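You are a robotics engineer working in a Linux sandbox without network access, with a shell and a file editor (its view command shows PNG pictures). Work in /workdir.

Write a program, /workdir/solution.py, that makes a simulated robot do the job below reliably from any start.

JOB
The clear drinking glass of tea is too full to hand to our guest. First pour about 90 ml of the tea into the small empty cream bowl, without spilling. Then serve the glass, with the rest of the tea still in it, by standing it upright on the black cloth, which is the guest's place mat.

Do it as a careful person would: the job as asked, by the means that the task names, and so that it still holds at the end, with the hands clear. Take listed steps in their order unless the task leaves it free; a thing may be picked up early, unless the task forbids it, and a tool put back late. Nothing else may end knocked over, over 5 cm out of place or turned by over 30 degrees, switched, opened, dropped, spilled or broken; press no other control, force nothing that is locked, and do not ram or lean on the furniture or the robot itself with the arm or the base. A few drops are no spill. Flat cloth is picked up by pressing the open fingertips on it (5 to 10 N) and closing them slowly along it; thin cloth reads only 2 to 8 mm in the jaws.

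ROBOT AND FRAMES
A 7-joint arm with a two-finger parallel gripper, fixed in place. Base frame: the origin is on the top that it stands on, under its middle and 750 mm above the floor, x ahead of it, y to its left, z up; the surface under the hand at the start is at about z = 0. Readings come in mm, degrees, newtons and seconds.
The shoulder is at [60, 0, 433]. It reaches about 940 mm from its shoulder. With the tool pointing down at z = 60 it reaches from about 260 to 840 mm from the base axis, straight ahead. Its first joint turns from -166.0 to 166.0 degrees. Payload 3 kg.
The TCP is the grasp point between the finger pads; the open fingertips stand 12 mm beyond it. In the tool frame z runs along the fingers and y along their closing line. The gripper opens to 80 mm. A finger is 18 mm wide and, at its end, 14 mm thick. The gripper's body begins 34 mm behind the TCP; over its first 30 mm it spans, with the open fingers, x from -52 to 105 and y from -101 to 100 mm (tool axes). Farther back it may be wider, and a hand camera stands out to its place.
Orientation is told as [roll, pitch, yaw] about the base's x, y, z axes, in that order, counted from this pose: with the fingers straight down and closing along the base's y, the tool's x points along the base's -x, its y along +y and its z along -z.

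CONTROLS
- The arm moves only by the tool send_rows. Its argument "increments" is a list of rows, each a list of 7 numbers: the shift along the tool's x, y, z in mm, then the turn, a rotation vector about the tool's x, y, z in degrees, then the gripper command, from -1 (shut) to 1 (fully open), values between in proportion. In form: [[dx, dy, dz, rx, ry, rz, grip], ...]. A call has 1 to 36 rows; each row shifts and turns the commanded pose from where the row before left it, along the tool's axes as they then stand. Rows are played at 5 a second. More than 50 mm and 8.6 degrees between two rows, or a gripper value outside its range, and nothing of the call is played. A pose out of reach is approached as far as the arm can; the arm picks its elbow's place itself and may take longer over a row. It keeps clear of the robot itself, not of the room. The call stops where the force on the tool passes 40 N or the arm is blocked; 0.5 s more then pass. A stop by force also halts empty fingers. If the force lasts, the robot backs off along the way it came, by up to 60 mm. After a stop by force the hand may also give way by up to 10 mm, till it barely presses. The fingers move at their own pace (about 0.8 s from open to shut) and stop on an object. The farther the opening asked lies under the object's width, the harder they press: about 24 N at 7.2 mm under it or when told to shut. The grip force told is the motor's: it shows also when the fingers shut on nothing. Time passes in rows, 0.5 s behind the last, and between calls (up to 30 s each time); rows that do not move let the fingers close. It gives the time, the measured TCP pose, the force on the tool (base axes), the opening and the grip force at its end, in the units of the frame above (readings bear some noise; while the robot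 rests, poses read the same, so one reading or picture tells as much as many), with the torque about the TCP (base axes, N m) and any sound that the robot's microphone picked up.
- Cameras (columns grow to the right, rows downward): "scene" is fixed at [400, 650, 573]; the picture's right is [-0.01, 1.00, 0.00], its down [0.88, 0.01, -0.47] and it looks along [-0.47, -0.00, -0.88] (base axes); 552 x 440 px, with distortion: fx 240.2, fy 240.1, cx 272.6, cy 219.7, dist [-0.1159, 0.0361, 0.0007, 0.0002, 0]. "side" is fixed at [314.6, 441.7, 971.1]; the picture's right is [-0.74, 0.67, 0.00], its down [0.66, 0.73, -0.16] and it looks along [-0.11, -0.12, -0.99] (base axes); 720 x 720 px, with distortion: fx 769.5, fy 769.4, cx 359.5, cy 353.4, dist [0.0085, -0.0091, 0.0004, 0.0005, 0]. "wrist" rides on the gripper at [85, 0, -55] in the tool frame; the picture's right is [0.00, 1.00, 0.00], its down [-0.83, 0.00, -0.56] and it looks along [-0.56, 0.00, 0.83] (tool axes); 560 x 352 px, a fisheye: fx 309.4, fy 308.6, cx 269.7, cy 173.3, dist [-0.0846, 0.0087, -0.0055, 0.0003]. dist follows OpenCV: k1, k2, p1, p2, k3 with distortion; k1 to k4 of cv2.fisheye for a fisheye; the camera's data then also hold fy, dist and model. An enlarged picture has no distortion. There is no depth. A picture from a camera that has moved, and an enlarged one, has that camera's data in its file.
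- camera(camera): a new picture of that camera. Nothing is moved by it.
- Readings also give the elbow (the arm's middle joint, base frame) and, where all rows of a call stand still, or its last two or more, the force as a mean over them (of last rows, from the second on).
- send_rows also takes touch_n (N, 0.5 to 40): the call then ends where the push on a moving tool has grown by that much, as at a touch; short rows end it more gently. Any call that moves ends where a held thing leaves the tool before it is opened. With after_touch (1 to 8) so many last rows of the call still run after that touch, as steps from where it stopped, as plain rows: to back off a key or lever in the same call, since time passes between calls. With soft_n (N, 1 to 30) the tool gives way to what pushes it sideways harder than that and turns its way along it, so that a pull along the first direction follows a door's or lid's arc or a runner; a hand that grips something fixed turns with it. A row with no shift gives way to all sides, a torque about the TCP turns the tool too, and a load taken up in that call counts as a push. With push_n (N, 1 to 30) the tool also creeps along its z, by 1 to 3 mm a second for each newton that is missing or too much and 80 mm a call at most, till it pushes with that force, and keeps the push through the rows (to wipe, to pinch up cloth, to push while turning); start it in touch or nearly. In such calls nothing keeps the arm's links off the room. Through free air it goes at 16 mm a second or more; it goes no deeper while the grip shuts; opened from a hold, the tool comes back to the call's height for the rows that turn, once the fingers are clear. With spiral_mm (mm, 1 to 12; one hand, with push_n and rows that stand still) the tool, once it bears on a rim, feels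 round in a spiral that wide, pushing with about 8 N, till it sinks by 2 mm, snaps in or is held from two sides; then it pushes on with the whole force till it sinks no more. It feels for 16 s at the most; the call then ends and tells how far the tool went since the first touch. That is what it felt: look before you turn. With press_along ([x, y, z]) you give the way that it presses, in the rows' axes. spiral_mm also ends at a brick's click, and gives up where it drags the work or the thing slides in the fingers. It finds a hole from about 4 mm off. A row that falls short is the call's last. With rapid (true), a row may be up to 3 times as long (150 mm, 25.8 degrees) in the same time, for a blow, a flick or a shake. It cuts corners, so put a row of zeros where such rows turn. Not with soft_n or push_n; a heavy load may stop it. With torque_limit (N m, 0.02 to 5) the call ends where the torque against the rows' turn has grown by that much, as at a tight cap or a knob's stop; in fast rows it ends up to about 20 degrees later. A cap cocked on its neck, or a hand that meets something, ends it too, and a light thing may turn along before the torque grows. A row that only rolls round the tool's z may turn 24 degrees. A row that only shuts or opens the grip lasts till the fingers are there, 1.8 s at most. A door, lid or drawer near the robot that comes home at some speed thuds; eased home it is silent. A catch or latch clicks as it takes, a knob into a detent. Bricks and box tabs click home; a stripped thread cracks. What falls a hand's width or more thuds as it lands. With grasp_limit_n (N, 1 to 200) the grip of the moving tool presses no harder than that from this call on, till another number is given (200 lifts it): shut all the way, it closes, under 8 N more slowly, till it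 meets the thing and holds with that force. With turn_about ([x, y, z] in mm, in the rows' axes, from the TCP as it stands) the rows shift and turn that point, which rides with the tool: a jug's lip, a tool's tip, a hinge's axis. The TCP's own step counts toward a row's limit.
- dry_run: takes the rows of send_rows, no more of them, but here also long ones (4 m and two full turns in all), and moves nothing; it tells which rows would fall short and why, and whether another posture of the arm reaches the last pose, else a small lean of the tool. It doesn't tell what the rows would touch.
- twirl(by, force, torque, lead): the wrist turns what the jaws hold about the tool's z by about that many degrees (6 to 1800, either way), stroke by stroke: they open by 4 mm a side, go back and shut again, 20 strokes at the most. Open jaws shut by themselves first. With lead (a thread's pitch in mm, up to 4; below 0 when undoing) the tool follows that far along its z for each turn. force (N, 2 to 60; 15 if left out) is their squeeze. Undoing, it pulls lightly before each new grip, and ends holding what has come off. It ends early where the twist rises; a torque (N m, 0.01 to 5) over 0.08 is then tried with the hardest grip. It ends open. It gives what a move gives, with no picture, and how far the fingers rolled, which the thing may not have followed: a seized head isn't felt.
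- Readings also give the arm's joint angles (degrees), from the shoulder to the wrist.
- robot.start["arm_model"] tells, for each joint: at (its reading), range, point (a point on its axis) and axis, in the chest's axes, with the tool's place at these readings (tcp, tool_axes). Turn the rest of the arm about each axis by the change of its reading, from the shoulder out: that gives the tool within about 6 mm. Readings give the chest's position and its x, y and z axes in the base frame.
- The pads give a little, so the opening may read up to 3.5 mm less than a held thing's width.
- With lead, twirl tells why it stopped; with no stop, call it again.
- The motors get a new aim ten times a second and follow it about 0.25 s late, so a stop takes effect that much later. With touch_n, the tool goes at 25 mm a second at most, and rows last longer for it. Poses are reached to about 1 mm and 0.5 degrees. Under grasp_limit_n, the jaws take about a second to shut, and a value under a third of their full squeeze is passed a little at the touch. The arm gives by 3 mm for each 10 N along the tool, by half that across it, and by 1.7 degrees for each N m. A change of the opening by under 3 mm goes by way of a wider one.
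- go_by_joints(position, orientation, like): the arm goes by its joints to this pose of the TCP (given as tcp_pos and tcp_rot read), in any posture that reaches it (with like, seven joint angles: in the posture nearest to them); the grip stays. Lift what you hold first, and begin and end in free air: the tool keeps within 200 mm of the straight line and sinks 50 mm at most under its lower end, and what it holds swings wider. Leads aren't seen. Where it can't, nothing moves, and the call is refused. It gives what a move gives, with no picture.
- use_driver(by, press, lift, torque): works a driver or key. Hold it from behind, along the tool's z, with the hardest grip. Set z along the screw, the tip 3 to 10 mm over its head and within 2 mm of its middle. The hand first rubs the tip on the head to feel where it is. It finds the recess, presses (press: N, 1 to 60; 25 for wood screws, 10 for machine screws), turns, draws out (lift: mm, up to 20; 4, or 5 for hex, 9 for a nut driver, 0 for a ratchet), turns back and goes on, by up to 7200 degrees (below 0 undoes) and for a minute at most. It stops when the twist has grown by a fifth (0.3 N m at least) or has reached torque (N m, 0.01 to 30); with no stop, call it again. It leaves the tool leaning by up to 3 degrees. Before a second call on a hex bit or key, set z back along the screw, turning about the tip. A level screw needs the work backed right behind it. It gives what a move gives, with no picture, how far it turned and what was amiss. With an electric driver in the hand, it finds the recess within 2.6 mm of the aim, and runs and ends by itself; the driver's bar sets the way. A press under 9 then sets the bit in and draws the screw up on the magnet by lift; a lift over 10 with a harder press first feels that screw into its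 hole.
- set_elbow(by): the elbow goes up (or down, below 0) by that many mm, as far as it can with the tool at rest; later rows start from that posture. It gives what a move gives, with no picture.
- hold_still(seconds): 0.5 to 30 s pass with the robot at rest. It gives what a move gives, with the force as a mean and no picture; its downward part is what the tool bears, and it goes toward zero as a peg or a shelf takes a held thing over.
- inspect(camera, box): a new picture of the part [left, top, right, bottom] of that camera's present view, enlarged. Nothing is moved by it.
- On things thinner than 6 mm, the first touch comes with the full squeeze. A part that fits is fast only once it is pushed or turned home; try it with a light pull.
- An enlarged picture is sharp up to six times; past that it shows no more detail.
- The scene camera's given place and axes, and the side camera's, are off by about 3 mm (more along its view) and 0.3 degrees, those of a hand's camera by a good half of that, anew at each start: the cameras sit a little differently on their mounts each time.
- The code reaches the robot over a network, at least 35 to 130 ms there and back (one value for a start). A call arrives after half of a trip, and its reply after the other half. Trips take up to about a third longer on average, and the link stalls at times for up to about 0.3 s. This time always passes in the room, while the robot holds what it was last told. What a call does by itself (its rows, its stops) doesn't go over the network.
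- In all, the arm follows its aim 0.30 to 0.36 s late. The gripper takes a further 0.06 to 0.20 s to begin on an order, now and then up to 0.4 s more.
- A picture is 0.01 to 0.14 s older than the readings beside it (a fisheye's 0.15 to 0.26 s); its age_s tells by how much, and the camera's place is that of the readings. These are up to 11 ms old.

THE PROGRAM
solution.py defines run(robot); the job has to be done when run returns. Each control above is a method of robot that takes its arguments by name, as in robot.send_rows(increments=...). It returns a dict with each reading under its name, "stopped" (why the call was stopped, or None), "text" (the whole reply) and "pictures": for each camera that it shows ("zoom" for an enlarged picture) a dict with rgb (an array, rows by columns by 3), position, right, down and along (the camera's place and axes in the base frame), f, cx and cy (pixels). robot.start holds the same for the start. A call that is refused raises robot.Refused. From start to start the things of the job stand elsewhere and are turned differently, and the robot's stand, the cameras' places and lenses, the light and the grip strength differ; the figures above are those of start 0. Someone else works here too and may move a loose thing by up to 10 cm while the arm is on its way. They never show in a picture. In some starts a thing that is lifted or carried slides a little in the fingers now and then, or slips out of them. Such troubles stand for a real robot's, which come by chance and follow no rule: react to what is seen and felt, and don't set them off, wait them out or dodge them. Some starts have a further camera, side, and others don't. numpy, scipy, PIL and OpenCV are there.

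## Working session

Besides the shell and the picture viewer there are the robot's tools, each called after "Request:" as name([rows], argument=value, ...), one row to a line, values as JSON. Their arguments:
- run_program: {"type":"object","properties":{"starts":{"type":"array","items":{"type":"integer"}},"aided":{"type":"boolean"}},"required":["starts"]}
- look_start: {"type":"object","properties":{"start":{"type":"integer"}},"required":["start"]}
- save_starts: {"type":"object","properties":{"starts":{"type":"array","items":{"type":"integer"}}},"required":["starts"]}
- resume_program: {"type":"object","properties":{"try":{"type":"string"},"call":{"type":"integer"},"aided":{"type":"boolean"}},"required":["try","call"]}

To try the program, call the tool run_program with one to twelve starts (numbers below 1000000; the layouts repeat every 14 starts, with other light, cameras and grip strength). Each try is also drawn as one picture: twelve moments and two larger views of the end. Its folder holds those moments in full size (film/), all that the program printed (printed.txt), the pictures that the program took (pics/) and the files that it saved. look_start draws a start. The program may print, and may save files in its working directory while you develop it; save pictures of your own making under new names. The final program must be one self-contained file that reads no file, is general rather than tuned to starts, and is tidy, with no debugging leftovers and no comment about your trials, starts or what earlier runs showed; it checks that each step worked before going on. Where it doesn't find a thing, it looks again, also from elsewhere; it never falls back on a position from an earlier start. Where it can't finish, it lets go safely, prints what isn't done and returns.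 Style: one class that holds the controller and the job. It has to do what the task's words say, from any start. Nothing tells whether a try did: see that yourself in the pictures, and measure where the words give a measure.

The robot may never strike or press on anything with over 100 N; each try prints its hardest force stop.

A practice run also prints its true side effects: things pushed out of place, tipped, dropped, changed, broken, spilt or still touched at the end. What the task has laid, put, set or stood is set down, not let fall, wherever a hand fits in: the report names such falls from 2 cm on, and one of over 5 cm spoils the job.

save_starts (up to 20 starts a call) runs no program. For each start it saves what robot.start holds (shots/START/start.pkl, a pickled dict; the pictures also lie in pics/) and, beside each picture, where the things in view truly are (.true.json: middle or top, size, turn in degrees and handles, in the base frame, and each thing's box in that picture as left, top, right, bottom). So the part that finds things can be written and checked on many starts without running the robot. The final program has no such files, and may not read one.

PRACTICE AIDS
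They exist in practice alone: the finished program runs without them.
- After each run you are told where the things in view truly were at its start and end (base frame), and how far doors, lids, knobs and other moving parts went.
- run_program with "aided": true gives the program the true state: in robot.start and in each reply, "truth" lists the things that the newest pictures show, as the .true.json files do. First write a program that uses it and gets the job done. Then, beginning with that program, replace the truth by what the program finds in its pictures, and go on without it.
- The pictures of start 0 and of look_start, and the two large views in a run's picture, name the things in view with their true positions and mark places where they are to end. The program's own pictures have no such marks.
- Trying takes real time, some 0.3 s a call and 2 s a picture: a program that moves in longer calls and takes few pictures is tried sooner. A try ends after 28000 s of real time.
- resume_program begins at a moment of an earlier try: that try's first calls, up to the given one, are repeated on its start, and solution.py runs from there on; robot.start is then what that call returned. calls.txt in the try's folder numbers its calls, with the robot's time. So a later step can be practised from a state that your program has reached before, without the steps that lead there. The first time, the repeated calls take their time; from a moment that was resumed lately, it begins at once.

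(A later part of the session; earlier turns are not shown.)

View /workdir/dev/m0.png

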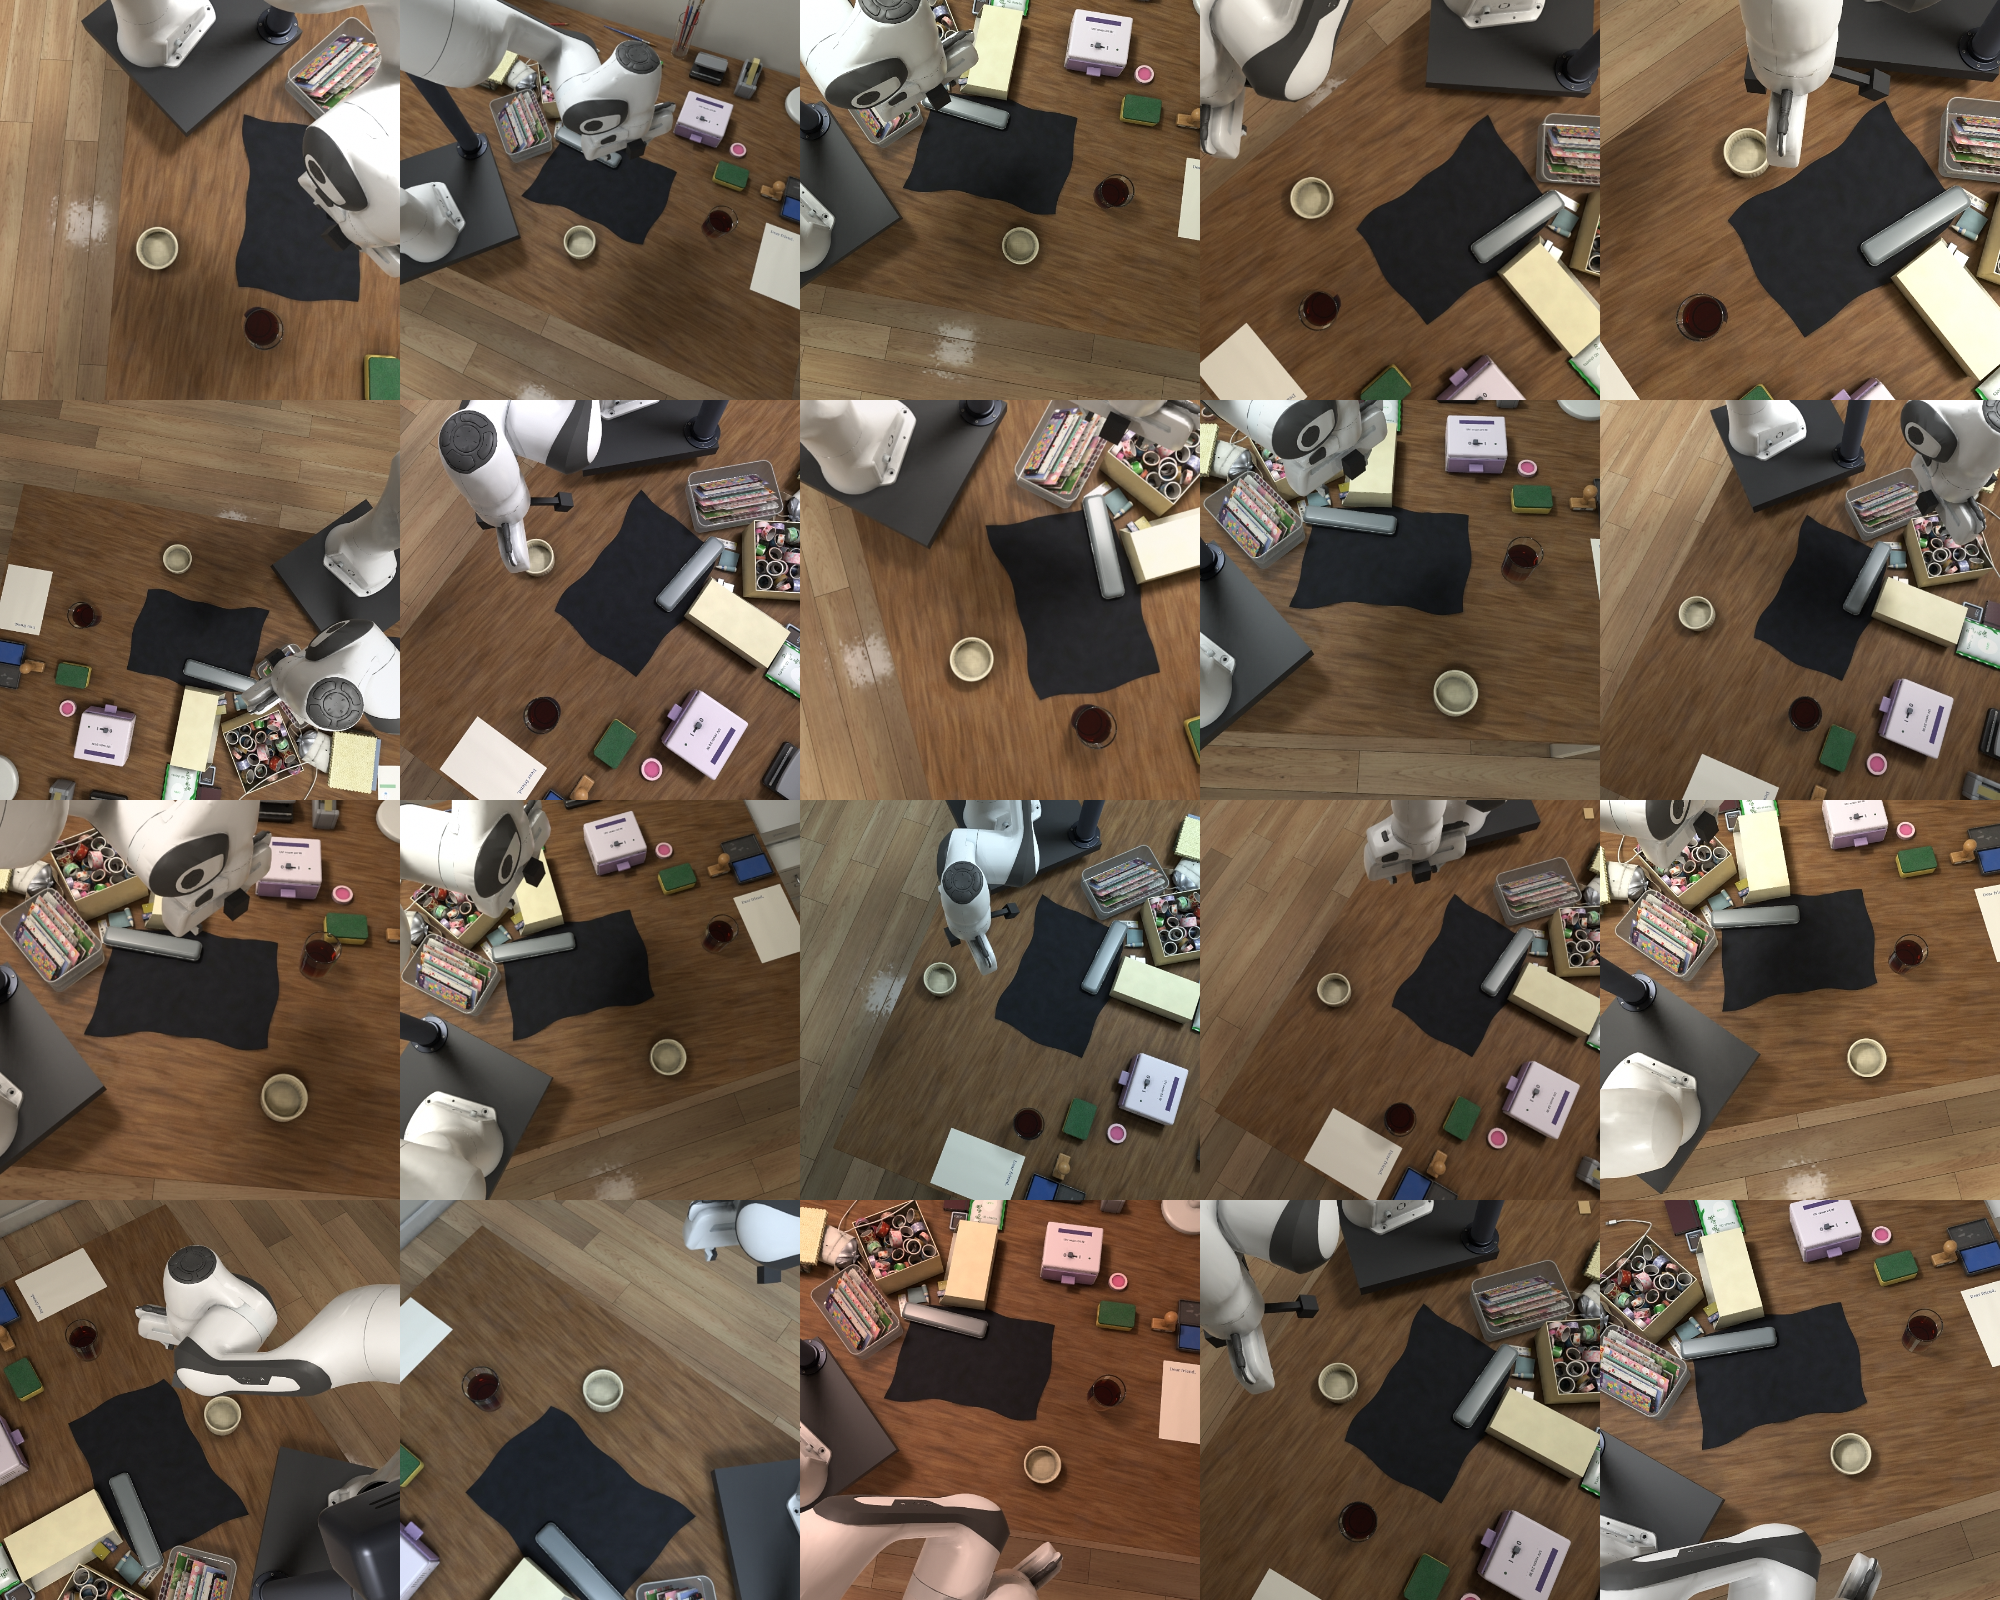

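View /workdir/dev/m1.png

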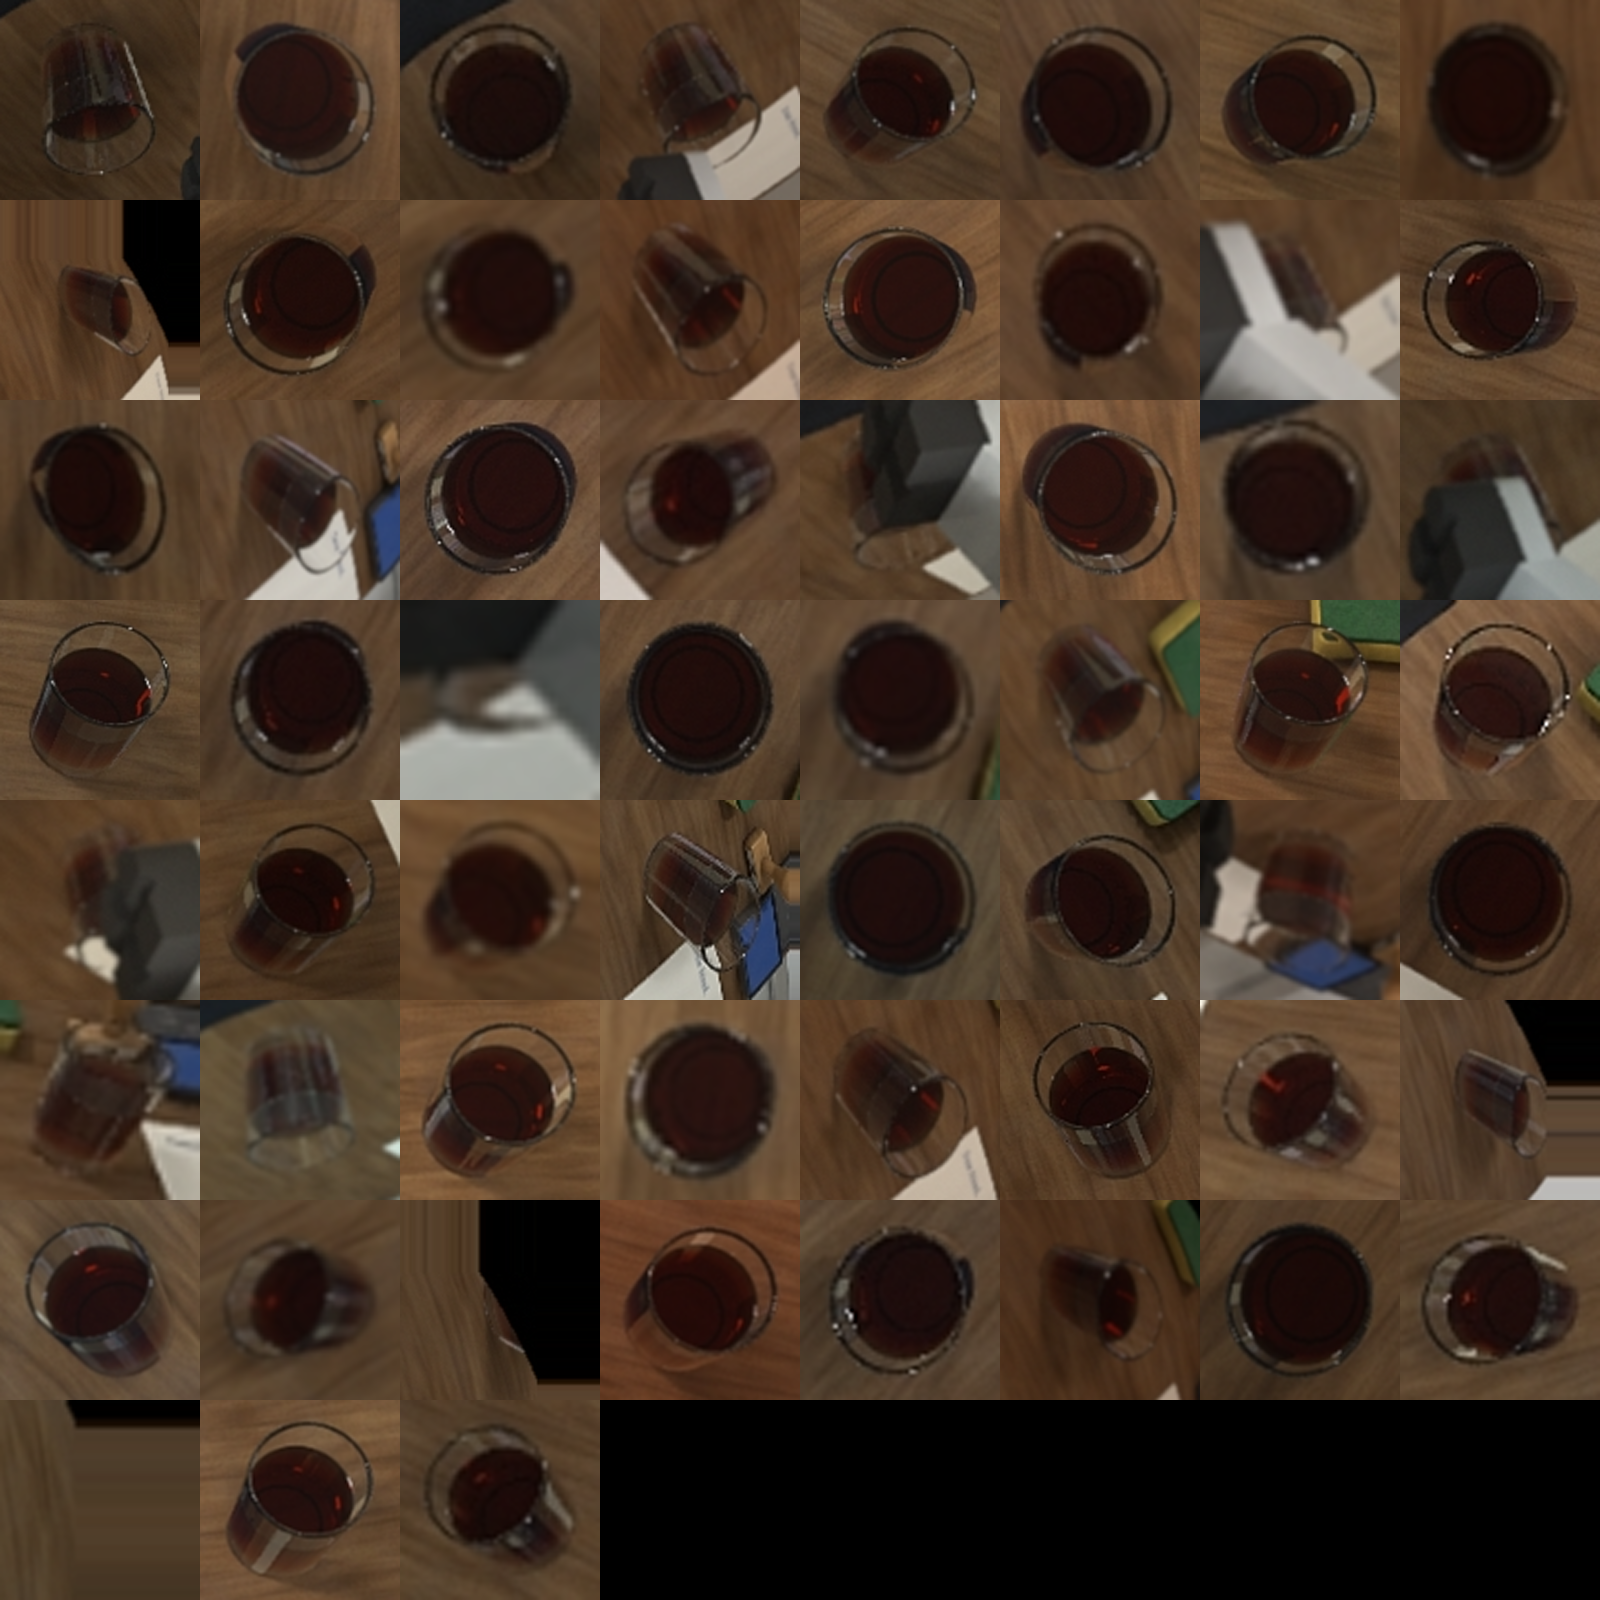

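```bash
cd /workdir; python3 - <<'E'
import pickle,numpy as np,json
for s in range(20):
    d=pickle.load(open(f'shots/{s}/start.pkl','rb'))
    m=d['arm_model']; P=np.array(m['point'])
    th={}
    for c in('wrist','side','scene'):
        for t in json.load(open(f'shots/{s}/pics/000_{c}.true.json'))['things']: th[t['name']]=t
    g=np.array(th['brush water glass']['centre']);b=np.array(th['brush bowl']['centre'])
    sh=P[0]+d['chest position']
    w=d['pictures']['wrist']
    print(s,P[0],np.round([np.linalg.norm(g-sh),np.linalg.norm((g-sh)[:2]),np.linalg.norm((b-sh)[:2]),np.linalg.norm((b-g)[:2])]),np.round(w['position']-d['tcp_pos'],1),w['along'],w['f'],w['rgb'].shape,d['pictures']['scene']['f'],d['pictures']['side']['f'], d['width'], d['wrist_force'])
E
```

```text
0 [60.  0.  0.] [767. 662. 457. 271.] [-85.8   0.5  55.6] [ 5.614e-01 -5.000e-04 -8.275e-01] 309.4 (352, 560, 3) 240.2 769.5 80.2 [0.4, -0.2, 0.3]
1 [60.  0.  0.] [878. 788. 393. 397.] [-84.    0.6  55.8] [ 0.5614  0.0013 -0.8276] 309.4 (352, 560, 3) 287.5 609.8 80.1 [0.2, 0.6, 0.9]
2 [60.  0.  0.] [840. 746. 509. 262.] [-83.9  -0.1  55.9] [ 0.5627  0.     -0.8267] 309.4 (352, 560, 3) 217.3 687.7 80.1 [0.4, 0.0, -0.8]
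3 [60.  0.  0.] [847. 753. 568. 235.] [-83.9   0.2  55.8] [ 0.5624  0.0013 -0.8268] 309.4 (352, 560, 3) 239.2 806.0 80.3 [0.5, -0.5, -0.5]
4 [60.  0.  0.] [844. 750. 445. 317.] [-85.5   1.4  55.7] [ 5.617e-01  6.000e-04 -8.274e-01] 309.4 (352, 560, 3) 230.4 908.3 80.0 [0.1, -0.1, -0.4]
5 [60.  0.  0.] [905. 818. 513. 332.] [-85.7   0.7  55.6] [ 0.5614 -0.0009 -0.8275] 309.4 (352, 560, 3) 205.0 568.7 80.0 [-0.3, -0.9, 0.4]
6 [60.  0.  0.] [908. 822. 460. 382.] [-84.    0.5  55.9] [ 0.5616 -0.001  -0.8274] 309.4 (352, 560, 3) 239.6 728.3 79.9 [0.6, -0.6, -0.6]
7 [60.  0.  0.] [816. 719. 469. 276.] [-83.7   0.1  55.8] [ 5.619e-01  7.000e-04 -8.272e-01] 309.4 (352, 560, 3) 228.2 824.5 79.9 [-0.4, -0.4, 0.4]
8 [60.  0.  0.] [833. 738. 507. 339.] [-84.8   0.9  55.5] [ 5.625e-01 -4.000e-04 -8.267e-01] 309.4 (352, 560, 3) 220.9 813.5 80.1 [-0.5, -0.1, -0.3]
9 [60.  0.  0.] [874. 783. 534. 386.] [-85.5   1.2  55.7] [ 5.615e-01 -7.000e-04 -8.274e-01] 309.4 (352, 560, 3) 250.0 661.9 80.3 [0.6, 0.5, -0.6]
10 [60.  0.  0.] [857. 764. 571. 325.] [-86.3   0.1  55.9] [ 0.562  -0.0013 -0.8271] 309.4 (352, 560, 3) 264.7 835.7 80.0 [-0.7, 0.5, -0.1]
11 [60.  0.  0.] [896. 808. 504. 359.] [-85.3   1.2  55.7] [ 5.623e-01  3.000e-04 -8.269e-01] 309.4 (352, 560, 3) 267.5 683.3 79.8 [-0.7, 0.4, -0.1]
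12 [60.  0.  0.] [949. 866. 487. 457.] [-85.5  -1.1  55.8] [ 5.620e-01 -1.000e-04 -8.271e-01] 309.4 (352, 560, 3) 281.1 914.6 80.1 [-0.2, -0.5, 0.7]
13 [60.  0.  0.] [951. 869. 626. 385.] [-85.8   0.5  55.7] [ 5.621e-01 -4.000e-04 -8.270e-01] 309.4 (352, 560, 3) 230.3 678.2 79.9 [-0.2, 0.4, 0.0]
14 [60.  0.  0.] [767. 662. 457. 271.] [-85.7  -0.9  55.8] [ 0.5621 -0.0009 -0.8271] 309.4 (352, 560, 3) 271.9 700.3 80.1 [0.0, -0.4, -1.1]
15 [60.  0.  0.] [878. 788. 393. 397.] [-83.9  -0.5  55.7] [ 5.611e-01 -1.000e-04 -8.277e-01] 309.4 (352, 560, 3) 204.7 971.6 80.1 [-0.6, -0.7, -0.5]
16 [60.  0.  0.] [840. 746. 509. 262.] [-84.2   0.   55.6] [ 5.617e-01  7.000e-04 -8.274e-01] 309.4 (352, 560, 3) 240.6 795.1 80.1 [-0.2, 0.8, -0.4]
17 [60.  0.  0.] [846. 753. 567. 235.] [-85.9   0.1  55.8] [ 5.626e-01 -1.000e-04 -8.267e-01] 309.4 (352, 560, 3) 266.5 729.0 80.1 [-1.3, 0.2, -0.1]
18 [60.  0.  0.] [845. 751. 446. 317.] [-84.4  -0.8  55.5] [ 0.5624  0.0011 -0.8268] 309.4 (352, 560, 3) 269.8 744.1 80.1 [-0.5, 0.3, -0.2]
19 [60.  0.  0.] [905. 818. 513. 332.] [-86.    0.8  56.2] [ 5.623e-01  6.000e-04 -8.270e-01] 309.4 (352, 560, 3) 257.7 829.5 79.8 [0.5, -0.8, 0.1]
```

Request:
look_start(start=13)

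```text
t: 0.0
tcp_pos: [336.7, -237.2, 335.8]
tcp_rot: [0.0, 0.0, 0.0]
wrist_force: [-0.2, 0.4, 0.0]
moment: [-0.01, -0.02, 0.0]
width: 79.9
grip_force: 0.0
joint angles: [-40.6, -24.2, 0.0, 159.0, 0.0, 45.2, -40.7]
elbow: [16.6, 35.0, 753.7]
chest position: [0.1, 0.1, 433.0]
chest axes: [[1.0, 0.0004, 0.0], [-0.0004, 1.0, 0.0], [0.0, 0.0, 1.0]]
pictures: runs/002_start13/pics/000_scene.png, runs/002_start13/pics/000_wrist.png, runs/002_start13/pics/000_side.png
```

View /workdir/runs/002_start13/pics/000_scene.png

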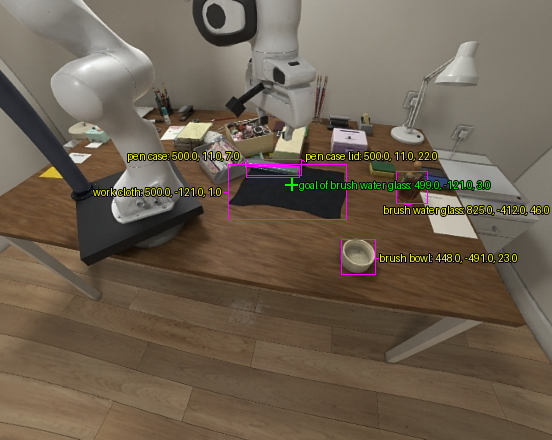

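View /workdir/runs/002_start13/pics/000_wrist.png

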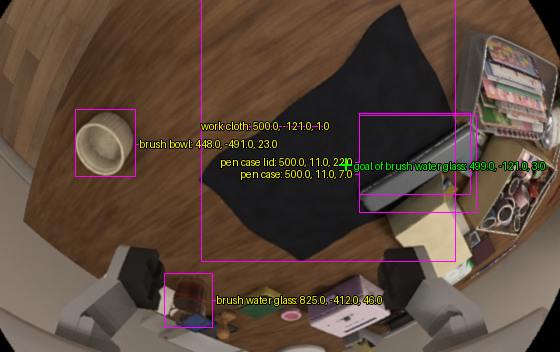

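```bash
cd /workdir; cat > solution.py <<'E'
import numpy as np, pickle
def show(r):
    print({k:v for k,v in r.items() if k not in('pictures','text','truth','arm_model')}, list(r.get('pictures',{})))
def run(robot):
    print(dir(robot))
    s=robot.start
    print(s['truth'][:3])
    pics=[]
    for cam in('scene','side'):
        r=robot.camera(camera=cam); show(r)
        for t in r['truth']:
            if ('glass' in t['name'] or 'bowl' in t['name']) and 'box' in t:
                b=t['box']; print(t)
                z=robot.inspect(camera=cam,box=[b[0]-8,b[1]-8,b[2]+8,b[3]+8]); show(z); print(z['text'])
                p=z['pictures']['zoom']; print({k:(v if k!='rgb' else v.shape) for k,v in p.items()}); pics.append(p)
    for sec in (0.5,0.5,0.5,2,2,2,2,10,10,10,10,30,30,30):
        r=robot.hold_still(seconds=sec); print(sec,r['t'],r['wrist_force'],r['moment'])
    print(r['text'])
    r=robot.dry_run(increments=[[0,0,-50,0,0,0,1],[0,0,0,0,0,90,1],[0,0,0,0,0,90,1],[0,900,0,0,0,0,1]]); print(r)
    r=robot.send_rows(increments=[[0,0,-10,0,0,0,1]]*3); show(r); print(r['text'])
    z=robot.inspect(camera='scene',box=[100,0,300,180])
    z=robot.inspect(camera='wrist',box=[0,0,560,352])
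    p=z['pictures']['zoom']; print({k:(v if k!='rgb' else v.shape) for k,v in p.items()})
    pickle.dump(pics,open('pics.pkl','wb'))
E
```

```text
(no output)
```

Request:
run_program(starts=[1], aided=true)

```text
start 1: the program ran to its end; ended at 149 s after 20 calls; force stops 0; side effects: none; picture: runs/003_start1/film.png
truly, at the start (base frame, mm): brush water glass middle [313.0, 746.0, 46.0], turned 131.0 degrees; brush bowl middle [210.0, 363.0, 23.0], turned -134.0 degrees; work cloth middle [51.0, 500.0, 1.0]; pen case lid middle [-81.0, 500.0, 22.0], turned to -0.0 degrees (shut 0.0, open 115.0); pen case middle [-81.0, 500.0, 7.0], turned 45.0 degrees; eraser middle [-148.0, 543.0, 7.0], turned 63.0 degrees; open-fronted desk box middle [-164.0, 640.0, 32.0], turned 44.0 degrees; mini memo pad middle [-166.0, 559.0, 6.0], turned 63.0 degrees; mini glue bottle middle [-173.0, 503.0, 11.0], turned -21.0 degrees; resin lamp switch middle [-4.0, 858.0, 77.0], slid to 0.0 (shut 0.0, open 12.0); memo block middle [-188.0, 483.0, 3.0], turned -29.0 degrees; memo flag pack middle [-189.0, 435.0, 1.0], turned -26.0 degrees; wash washi tape middle [-250.0, 446.0, 73.0], turned -123.0 degrees; rosy sticker pack middle [-196.0, 353.0, 39.0], turned 0.0 degrees; blossom washi tape middle [-270.0, 450.0, 83.0], turned 53.0 degrees; landscape sticker pack middle [-203.0, 351.0, 38.0], turned 0.0 degrees
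truly, at the end (base frame, mm): brush water glass middle [313.0, 746.0, 46.0], turned 131.0 degrees; brush bowl middle [210.0, 363.0, 23.0], turned -134.0 degrees; work cloth middle [51.0, 500.0, 1.0]; pen case lid middle [-81.0, 500.0, 22.0], turned to -0.0 degrees (shut 0.0, open 115.0); pen case middle [-81.0, 500.0, 7.0], turned 45.0 degrees; eraser middle [-148.0, 543.0, 7.0], turned 63.0 degrees; open-fronted desk box middle [-164.0, 640.0, 32.0], turned 44.0 degrees; mini memo pad middle [-166.0, 559.0, 6.0], turned 63.0 degrees; resin lamp switch middle [-4.0, 858.0, 77.0], slid to 0.0 (shut 0.0, open 12.0); mini glue bottle middle [-173.0, 503.0, 11.0], turned -21.0 degrees; memo block middle [-188.0, 483.0, 3.0], turned -29.0 degrees; wash washi tape middle [-250.0, 446.0, 73.0], turned -123.0 degrees
truly, parts that move: pen case lid turns from 0 (shut) to 115 (open) degrees: -0 at the start, -0 to -0 on the way, -0 at the end; resin lamp switch slides from 0 (shut) to 12 (open) mm: 0 at the start, 0 to 0 on the way, 0 at the end
21.0, 64.0], 'yaw': 44.0, 'tilt': 0, 'foot_top_z': [0.0, 64.0]}, {'name': 'mini memo pad', 'centre': [-166.0, 559.0, 6.0], 'size': [35.0, 27.0, 6.0], 'yaw': 63.0, 'tilt': 0, 'foot_top_z': [3.0, 9.0]}, {'name': 'mini glue bottle', 'centre': [-173.0, 503.0, 11.0], 'size': [53.0, 13.0, 13.0], 'yaw': -21.0, 'tilt': 0, 'foot_top_z': [5.0, 18.0]}, {'name': 'resin lamp switch', 'centre': [-4.0, 858.0, 77.0], 'handles': [[-4.0, 858.0, 77.0]], 'moves': 'slides', 'axis': [0.71, 0.71, 0.0], 'now': 0.0, 'shut_open': [0.0, 12.0]}, {'name': 'memo block', 'centre': [-188.0, 483.0, 3.0], 'size': [45.0, 52.0, 5.0], 'yaw': -29.0, 'tilt': 0, 'foot_top_z': [0.0, 5.0]}, {'name': 'memo flag pack', 'centre': [-189.0, 435.0, 1.0], 'size': [64.0, 21.0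, 1.0], 'yaw': -26.0, 'tilt': 0, 'foot_top_z': [0.0, 1.0]}, {'name': 'wash washi tape', 'centre': [-250.0, 446.0, 73.0], 'size': [26.0, 26.0, 14.0], 'yaw': -123.0, 'tilt': 120, 'foot_top_z': [56.0, 89.0]}, {'name': 'rosy sticker pack', 'centre': [-196.0, 353.0, 39.0], 'size': [135.0, 95.0, 1.0], 'yaw': 0.0, 'tilt': 48, 'foot_top_z': [3.0, 75.0]}, {'name': 'blossom washi tape', 'centre': [-270.0, 450.0, 83.0], 'size': [37.0, 37.0, 15.0], 'yaw': 53.0, 'tilt': 53, 'foot_top_z': [59.0, 108.0]}, {'name': 'landscape sticker pack', 'centre': [-203.0, 351.0, 38.0], 'size': [138.0, 94.0, 1.0], 'yaw': 0.0, 'tilt': 48, 'foot_top_z': [3.0, 74.0]}], 'pictures': {}}
{'stopped': None, 't': 148.9, 'tcp_pos': [111.2, 530.0, 322.3], 'tcp_rot': [0.0, 0.0, 0.0], 'wrist_force': [-1.0, 0.5, -0.2], 'moment': [0.02, 0.01, 0.0], 'width': 80.1, 'grip_force': 0.1, 'joint angles': [84.2, 5.6, 0.3, 128.9, -0.1, 45.5, 84.5], 'elbow': [71.2, 112.9, 740.3], "joints allow a turn about the tool's z of": [30.0, -290.0], 'chest position': [-0.1, -0.2, 433.1], 'chest axes': [[1.0, 0.0, 0.0], [0.0, 1.0, 0.0], [0.0, 0.0, 1.0]]} []
t: 148.9
tcp_pos: [111.2, 530.0, 322.3]
tcp_rot: [0.0, 0.0, 0.0]
wrist_force: [-1.0, 0.5, -0.2]
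moment: [0.02, 0.01, 0.0]
width: 80.1
grip_force: 0.1
joint angles: [84.2, 5.6, 0.3, 128.9, -0.1, 45.5, 84.5]
elbow: [71.2, 112.9, 740.3]
joints allow a turn about the tool's z of: [30.0, -290.0]
chest position: [-0.1, -0.2, 433.1]
chest axes: [[1.0, 0.0, 0.0], [0.0, 1.0, 0.0], [0.0, 0.0, 1.0]]
{'position': array([ 27.3, 530.7, 378.1]), 'right': array([-3.e-04,  1.e+00,  5.e-04]), 'down': array([ 0.8275, -0.    ,  0.5614]), 'along': array([ 5.614e-01,  6.000e-04, -8.275e-01]), 'f': 130.6, 'cx': 279.8, 'cy': 279.8, 'age_s': 0.221, 'rgb': (560, 560, 3)}
```

```bash
cd /workdir; ls -R runs/003_start1 | head -50; cut -c1-700 runs/003_start1/printed.txt | head -90; cat runs/003_start1/calls.txt
```

```text
runs/003_start1:
calls.txt
film
film.png
pics
pics.pkl
printed.txt
solution.py

runs/003_start1/film:
00_0s.png
01_0s.png
02_6s.png
03_11s.png
04_24s.png
05_35s.png
06_45s.png
07_56s.png
08_86s.png
09_117s.png
10_148s.png
11_149s.png

runs/003_start1/pics:
000_scene.json
000_scene.png
000_side.json
000_side.png
000_wrist.json
000_wrist.png
001_scene.json
001_scene.png
002_side.json
002_side.png
028_zoom.json
028_zoom.png
029_zoom.json
029_zoom.png
['Refused', '__class__', '__delattr__', '__dict__', '__dir__', '__doc__', '__eq__', '__firstlineno__', '__format__', '__ge__', '__getattr__', '__getattribute__', '__getstate__', '__gt__', '__hash__', '__init__', '__init_subclass__', '__le__', '__lt__', '__module__', '__ne__', '__new__', '__reduce__', '__reduce_ex__', '__repr__', '__setattr__', '__sizeof__', '__static_attributes__', '__str__', '__subclasshook__', '__weakref__', '_answer', '_n', 'start']
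[{'name': 'brush water glass', 'centre': [313.0, 746.0, 46.0], 'size': [80.0, 78.0, 92.0], 'yaw': 131.0, 'tilt': 0, 'foot_top_z': [0.0, 92.0]}, {'name': 'brush bowl', 'centre': [210.0, 363.0, 23.0], 'size': [90.0, 88.0, 46.0], 'yaw': -134.0, 'tilt': 0, 'foot_top_z': [0.0, 46.0]}, {'name': 'work cloth', 'centre': [51.0, 500.0, 1.0], 'corners': [[-173.0, 449.0, 1.0], [-4.0, 248.0, 3.0], [279.0, 532.0, 4.0], [107.0, 732.0, 1.0]], 'top_z': 5.0}]
{'stopped': None, 'taken': ''} ['scene']
{'stopped': None, 'taken': ''} ['side']
0.5 1.3 [-0.2, 0.0, 0.1] [0.02, 0.01, 0.0]
0.5 2.4 [0.2, -0.2, -0.6] [-0.01, 0.03, 0.02]
0.5 3.4 [0.2, 0.5, 0.5] [0.04, 0.0, -0.04]
2 6.0 [0.3, 0.9, -0.7] [0.0, 0.0, -0.02]
2 8.5 [-0.2, -0.3, 0.1] [0.01, 0.02, 0.0]
2 11.1 [-0.1, -0.2, 0.5] [-0.01, 0.03, 0.0]
2 13.7 [-0.9, -0.2, -0.6] [0.0, 0.02, -0.02]
10 24.2 [0.2, 0.3, 0.2] [0.0, 0.01, -0.02]
10 34.8 [-0.4, -0.2, -0.3] [-0.01, -0.01, -0.05]
10 45.3 [-0.2, 0.5, 0.4] [-0.01, 0.01, -0.04]
10 55.9 [-0.1, -0.7, 1.0] [-0.04, 0.02, 0.02]
30 86.4 [-0.6, 1.3, -0.5] [0.01, 0.0, 0.0]
30 117.0 [-0.6, 0.6, 0.2] [-0.01, 0.01, -0.02]
30 147.5 [0.2, 0.5, 0.6] [0.01, 0.0, 0.01]
t: 147.5
tcp_pos: [110.3, 529.6, 292.8]
tcp_rot: [0.0, 0.0, 0.0]
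wrist_force: [0.2, 0.5, 0.6]
mean force: [0.04, 0.02, 0.06]
moment: [0.01, 0.0, 0.01]
width: 80.1
grip_force: 0.0
joint angles: [84.5, 8.5, 0.0, 130.2, 0.0, 41.3, 84.6]
elbow: [70.8, 127.8, 733.8]
chest position: [-0.1, -0.2, 433.1]
chest axes: [[1.0, 0.0, 0.0], [0.0, 1.0, 0.0], [0.0, 0.0, 1.0]]
{'stopped': None, 'text': 'would fall short: row 2, 3, 4 (row 2: joint 1, 7 at its end (1 is at the shoulder); short by 1.0 mm and 33.0 degrees; another posture of the arm reaches the last pose)', 'would fall short': 'row 2, 3, 4 (row 2: joint 1, 7 at its end (1 is at the shoulder); short by 1.0 mm and 33.0 degrees; another posture of the arm reaches the last pose)', 'truth': [{'name': 'brush water glass', 'centre': [313.0, 746.0, 46.0], 'size': [80.0, 78.0, 92.0], 'yaw': 131.0, 'tilt': 0, 'foot_top_z': [0.0, 92.0]}, {'name': 'brush bowl', 'centre': [210.0, 363.0, 23.0], 'size': [90.0, 88.0, 46.0], 'yaw': -134.0, 'tilt': 0, 'foot_top_z': [0.0, 46.0]}, {'name': 'work cloth', 'centre': [51.0, 
{'stopped': None, 't': 148.9, 'tcp_pos': [111.2, 530.0, 322.3], 'tcp_rot': [0.0, 0.0, 0.0], 'wrist_force': [-1.0, 0.5, -0.2], 'moment': [0.02, 0.01, 0.0], 'width': 80.1, 'grip_force': 0.1, 'joint angles': [84.2, 5.6, 0.3, 128.9, -0.1, 45.5, 84.5], 'elbow': [71.2, 112.9, 740.3], "joints allow a turn about the tool's z of": [30.0, -290.0], 'chest position': [-0.1, -0.2, 433.1], 'chest axes': [[1.0, 0.0, 0.0], [0.0, 1.0, 0.0], [0.0, 0.0, 1.0]]} []
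t: 148.9
tcp_pos: [111.2, 530.0, 322.3]
tcp_rot: [0.0, 0.0, 0.0]
wrist_force: [-1.0, 0.5, -0.2]
moment: [0.02, 0.01, 0.0]
width: 80.1
grip_force: 0.1
joint angles: [84.2, 5.6, 0.3, 128.9, -0.1, 45.5, 84.5]
elbow: [71.2, 112.9, 740.3]
joints allow a turn about the tool's z of: [30.0, -290.0]
chest position: [-0.1, -0.2, 433.1]
chest axes: [[1.0, 0.0, 0.0], [0.0, 1.0, 0.0], [0.0, 0.0, 1.0]]
{'position': array([ 27.3, 530.7, 378.1]), 'right': array([-3.e-04,  1.e+00,  5.e-04]), 'down': array([ 0.8275, -0.    ,  0.5614]), 'along': array([ 5.614e-01,  6.000e-04, -8.275e-01]), 'f': 130.6, 'cx': 279.8, 'cy': 279.8, 'age_s': 0.221, 'rgb': (560, 560, 3)}
1 0.1 s camera
2 0.2 s camera
3 1.3 s hold_still
4 2.4 s hold_still
5 3.4 s hold_still
6 6.0 s hold_still
7 8.5 s hold_still
8 11.1 s hold_still
9 13.7 s hold_still
10 24.2 s hold_still
11 34.8 s hold_still
12 45.3 s hold_still
13 55.9 s hold_still
14 86.4 s hold_still
15 117.0 s hold_still
16 147.5 s hold_still
17 147.6 s dry_run
18 148.9 s send_rows
19 149.0 s inspect
20 149.0 s inspect
```

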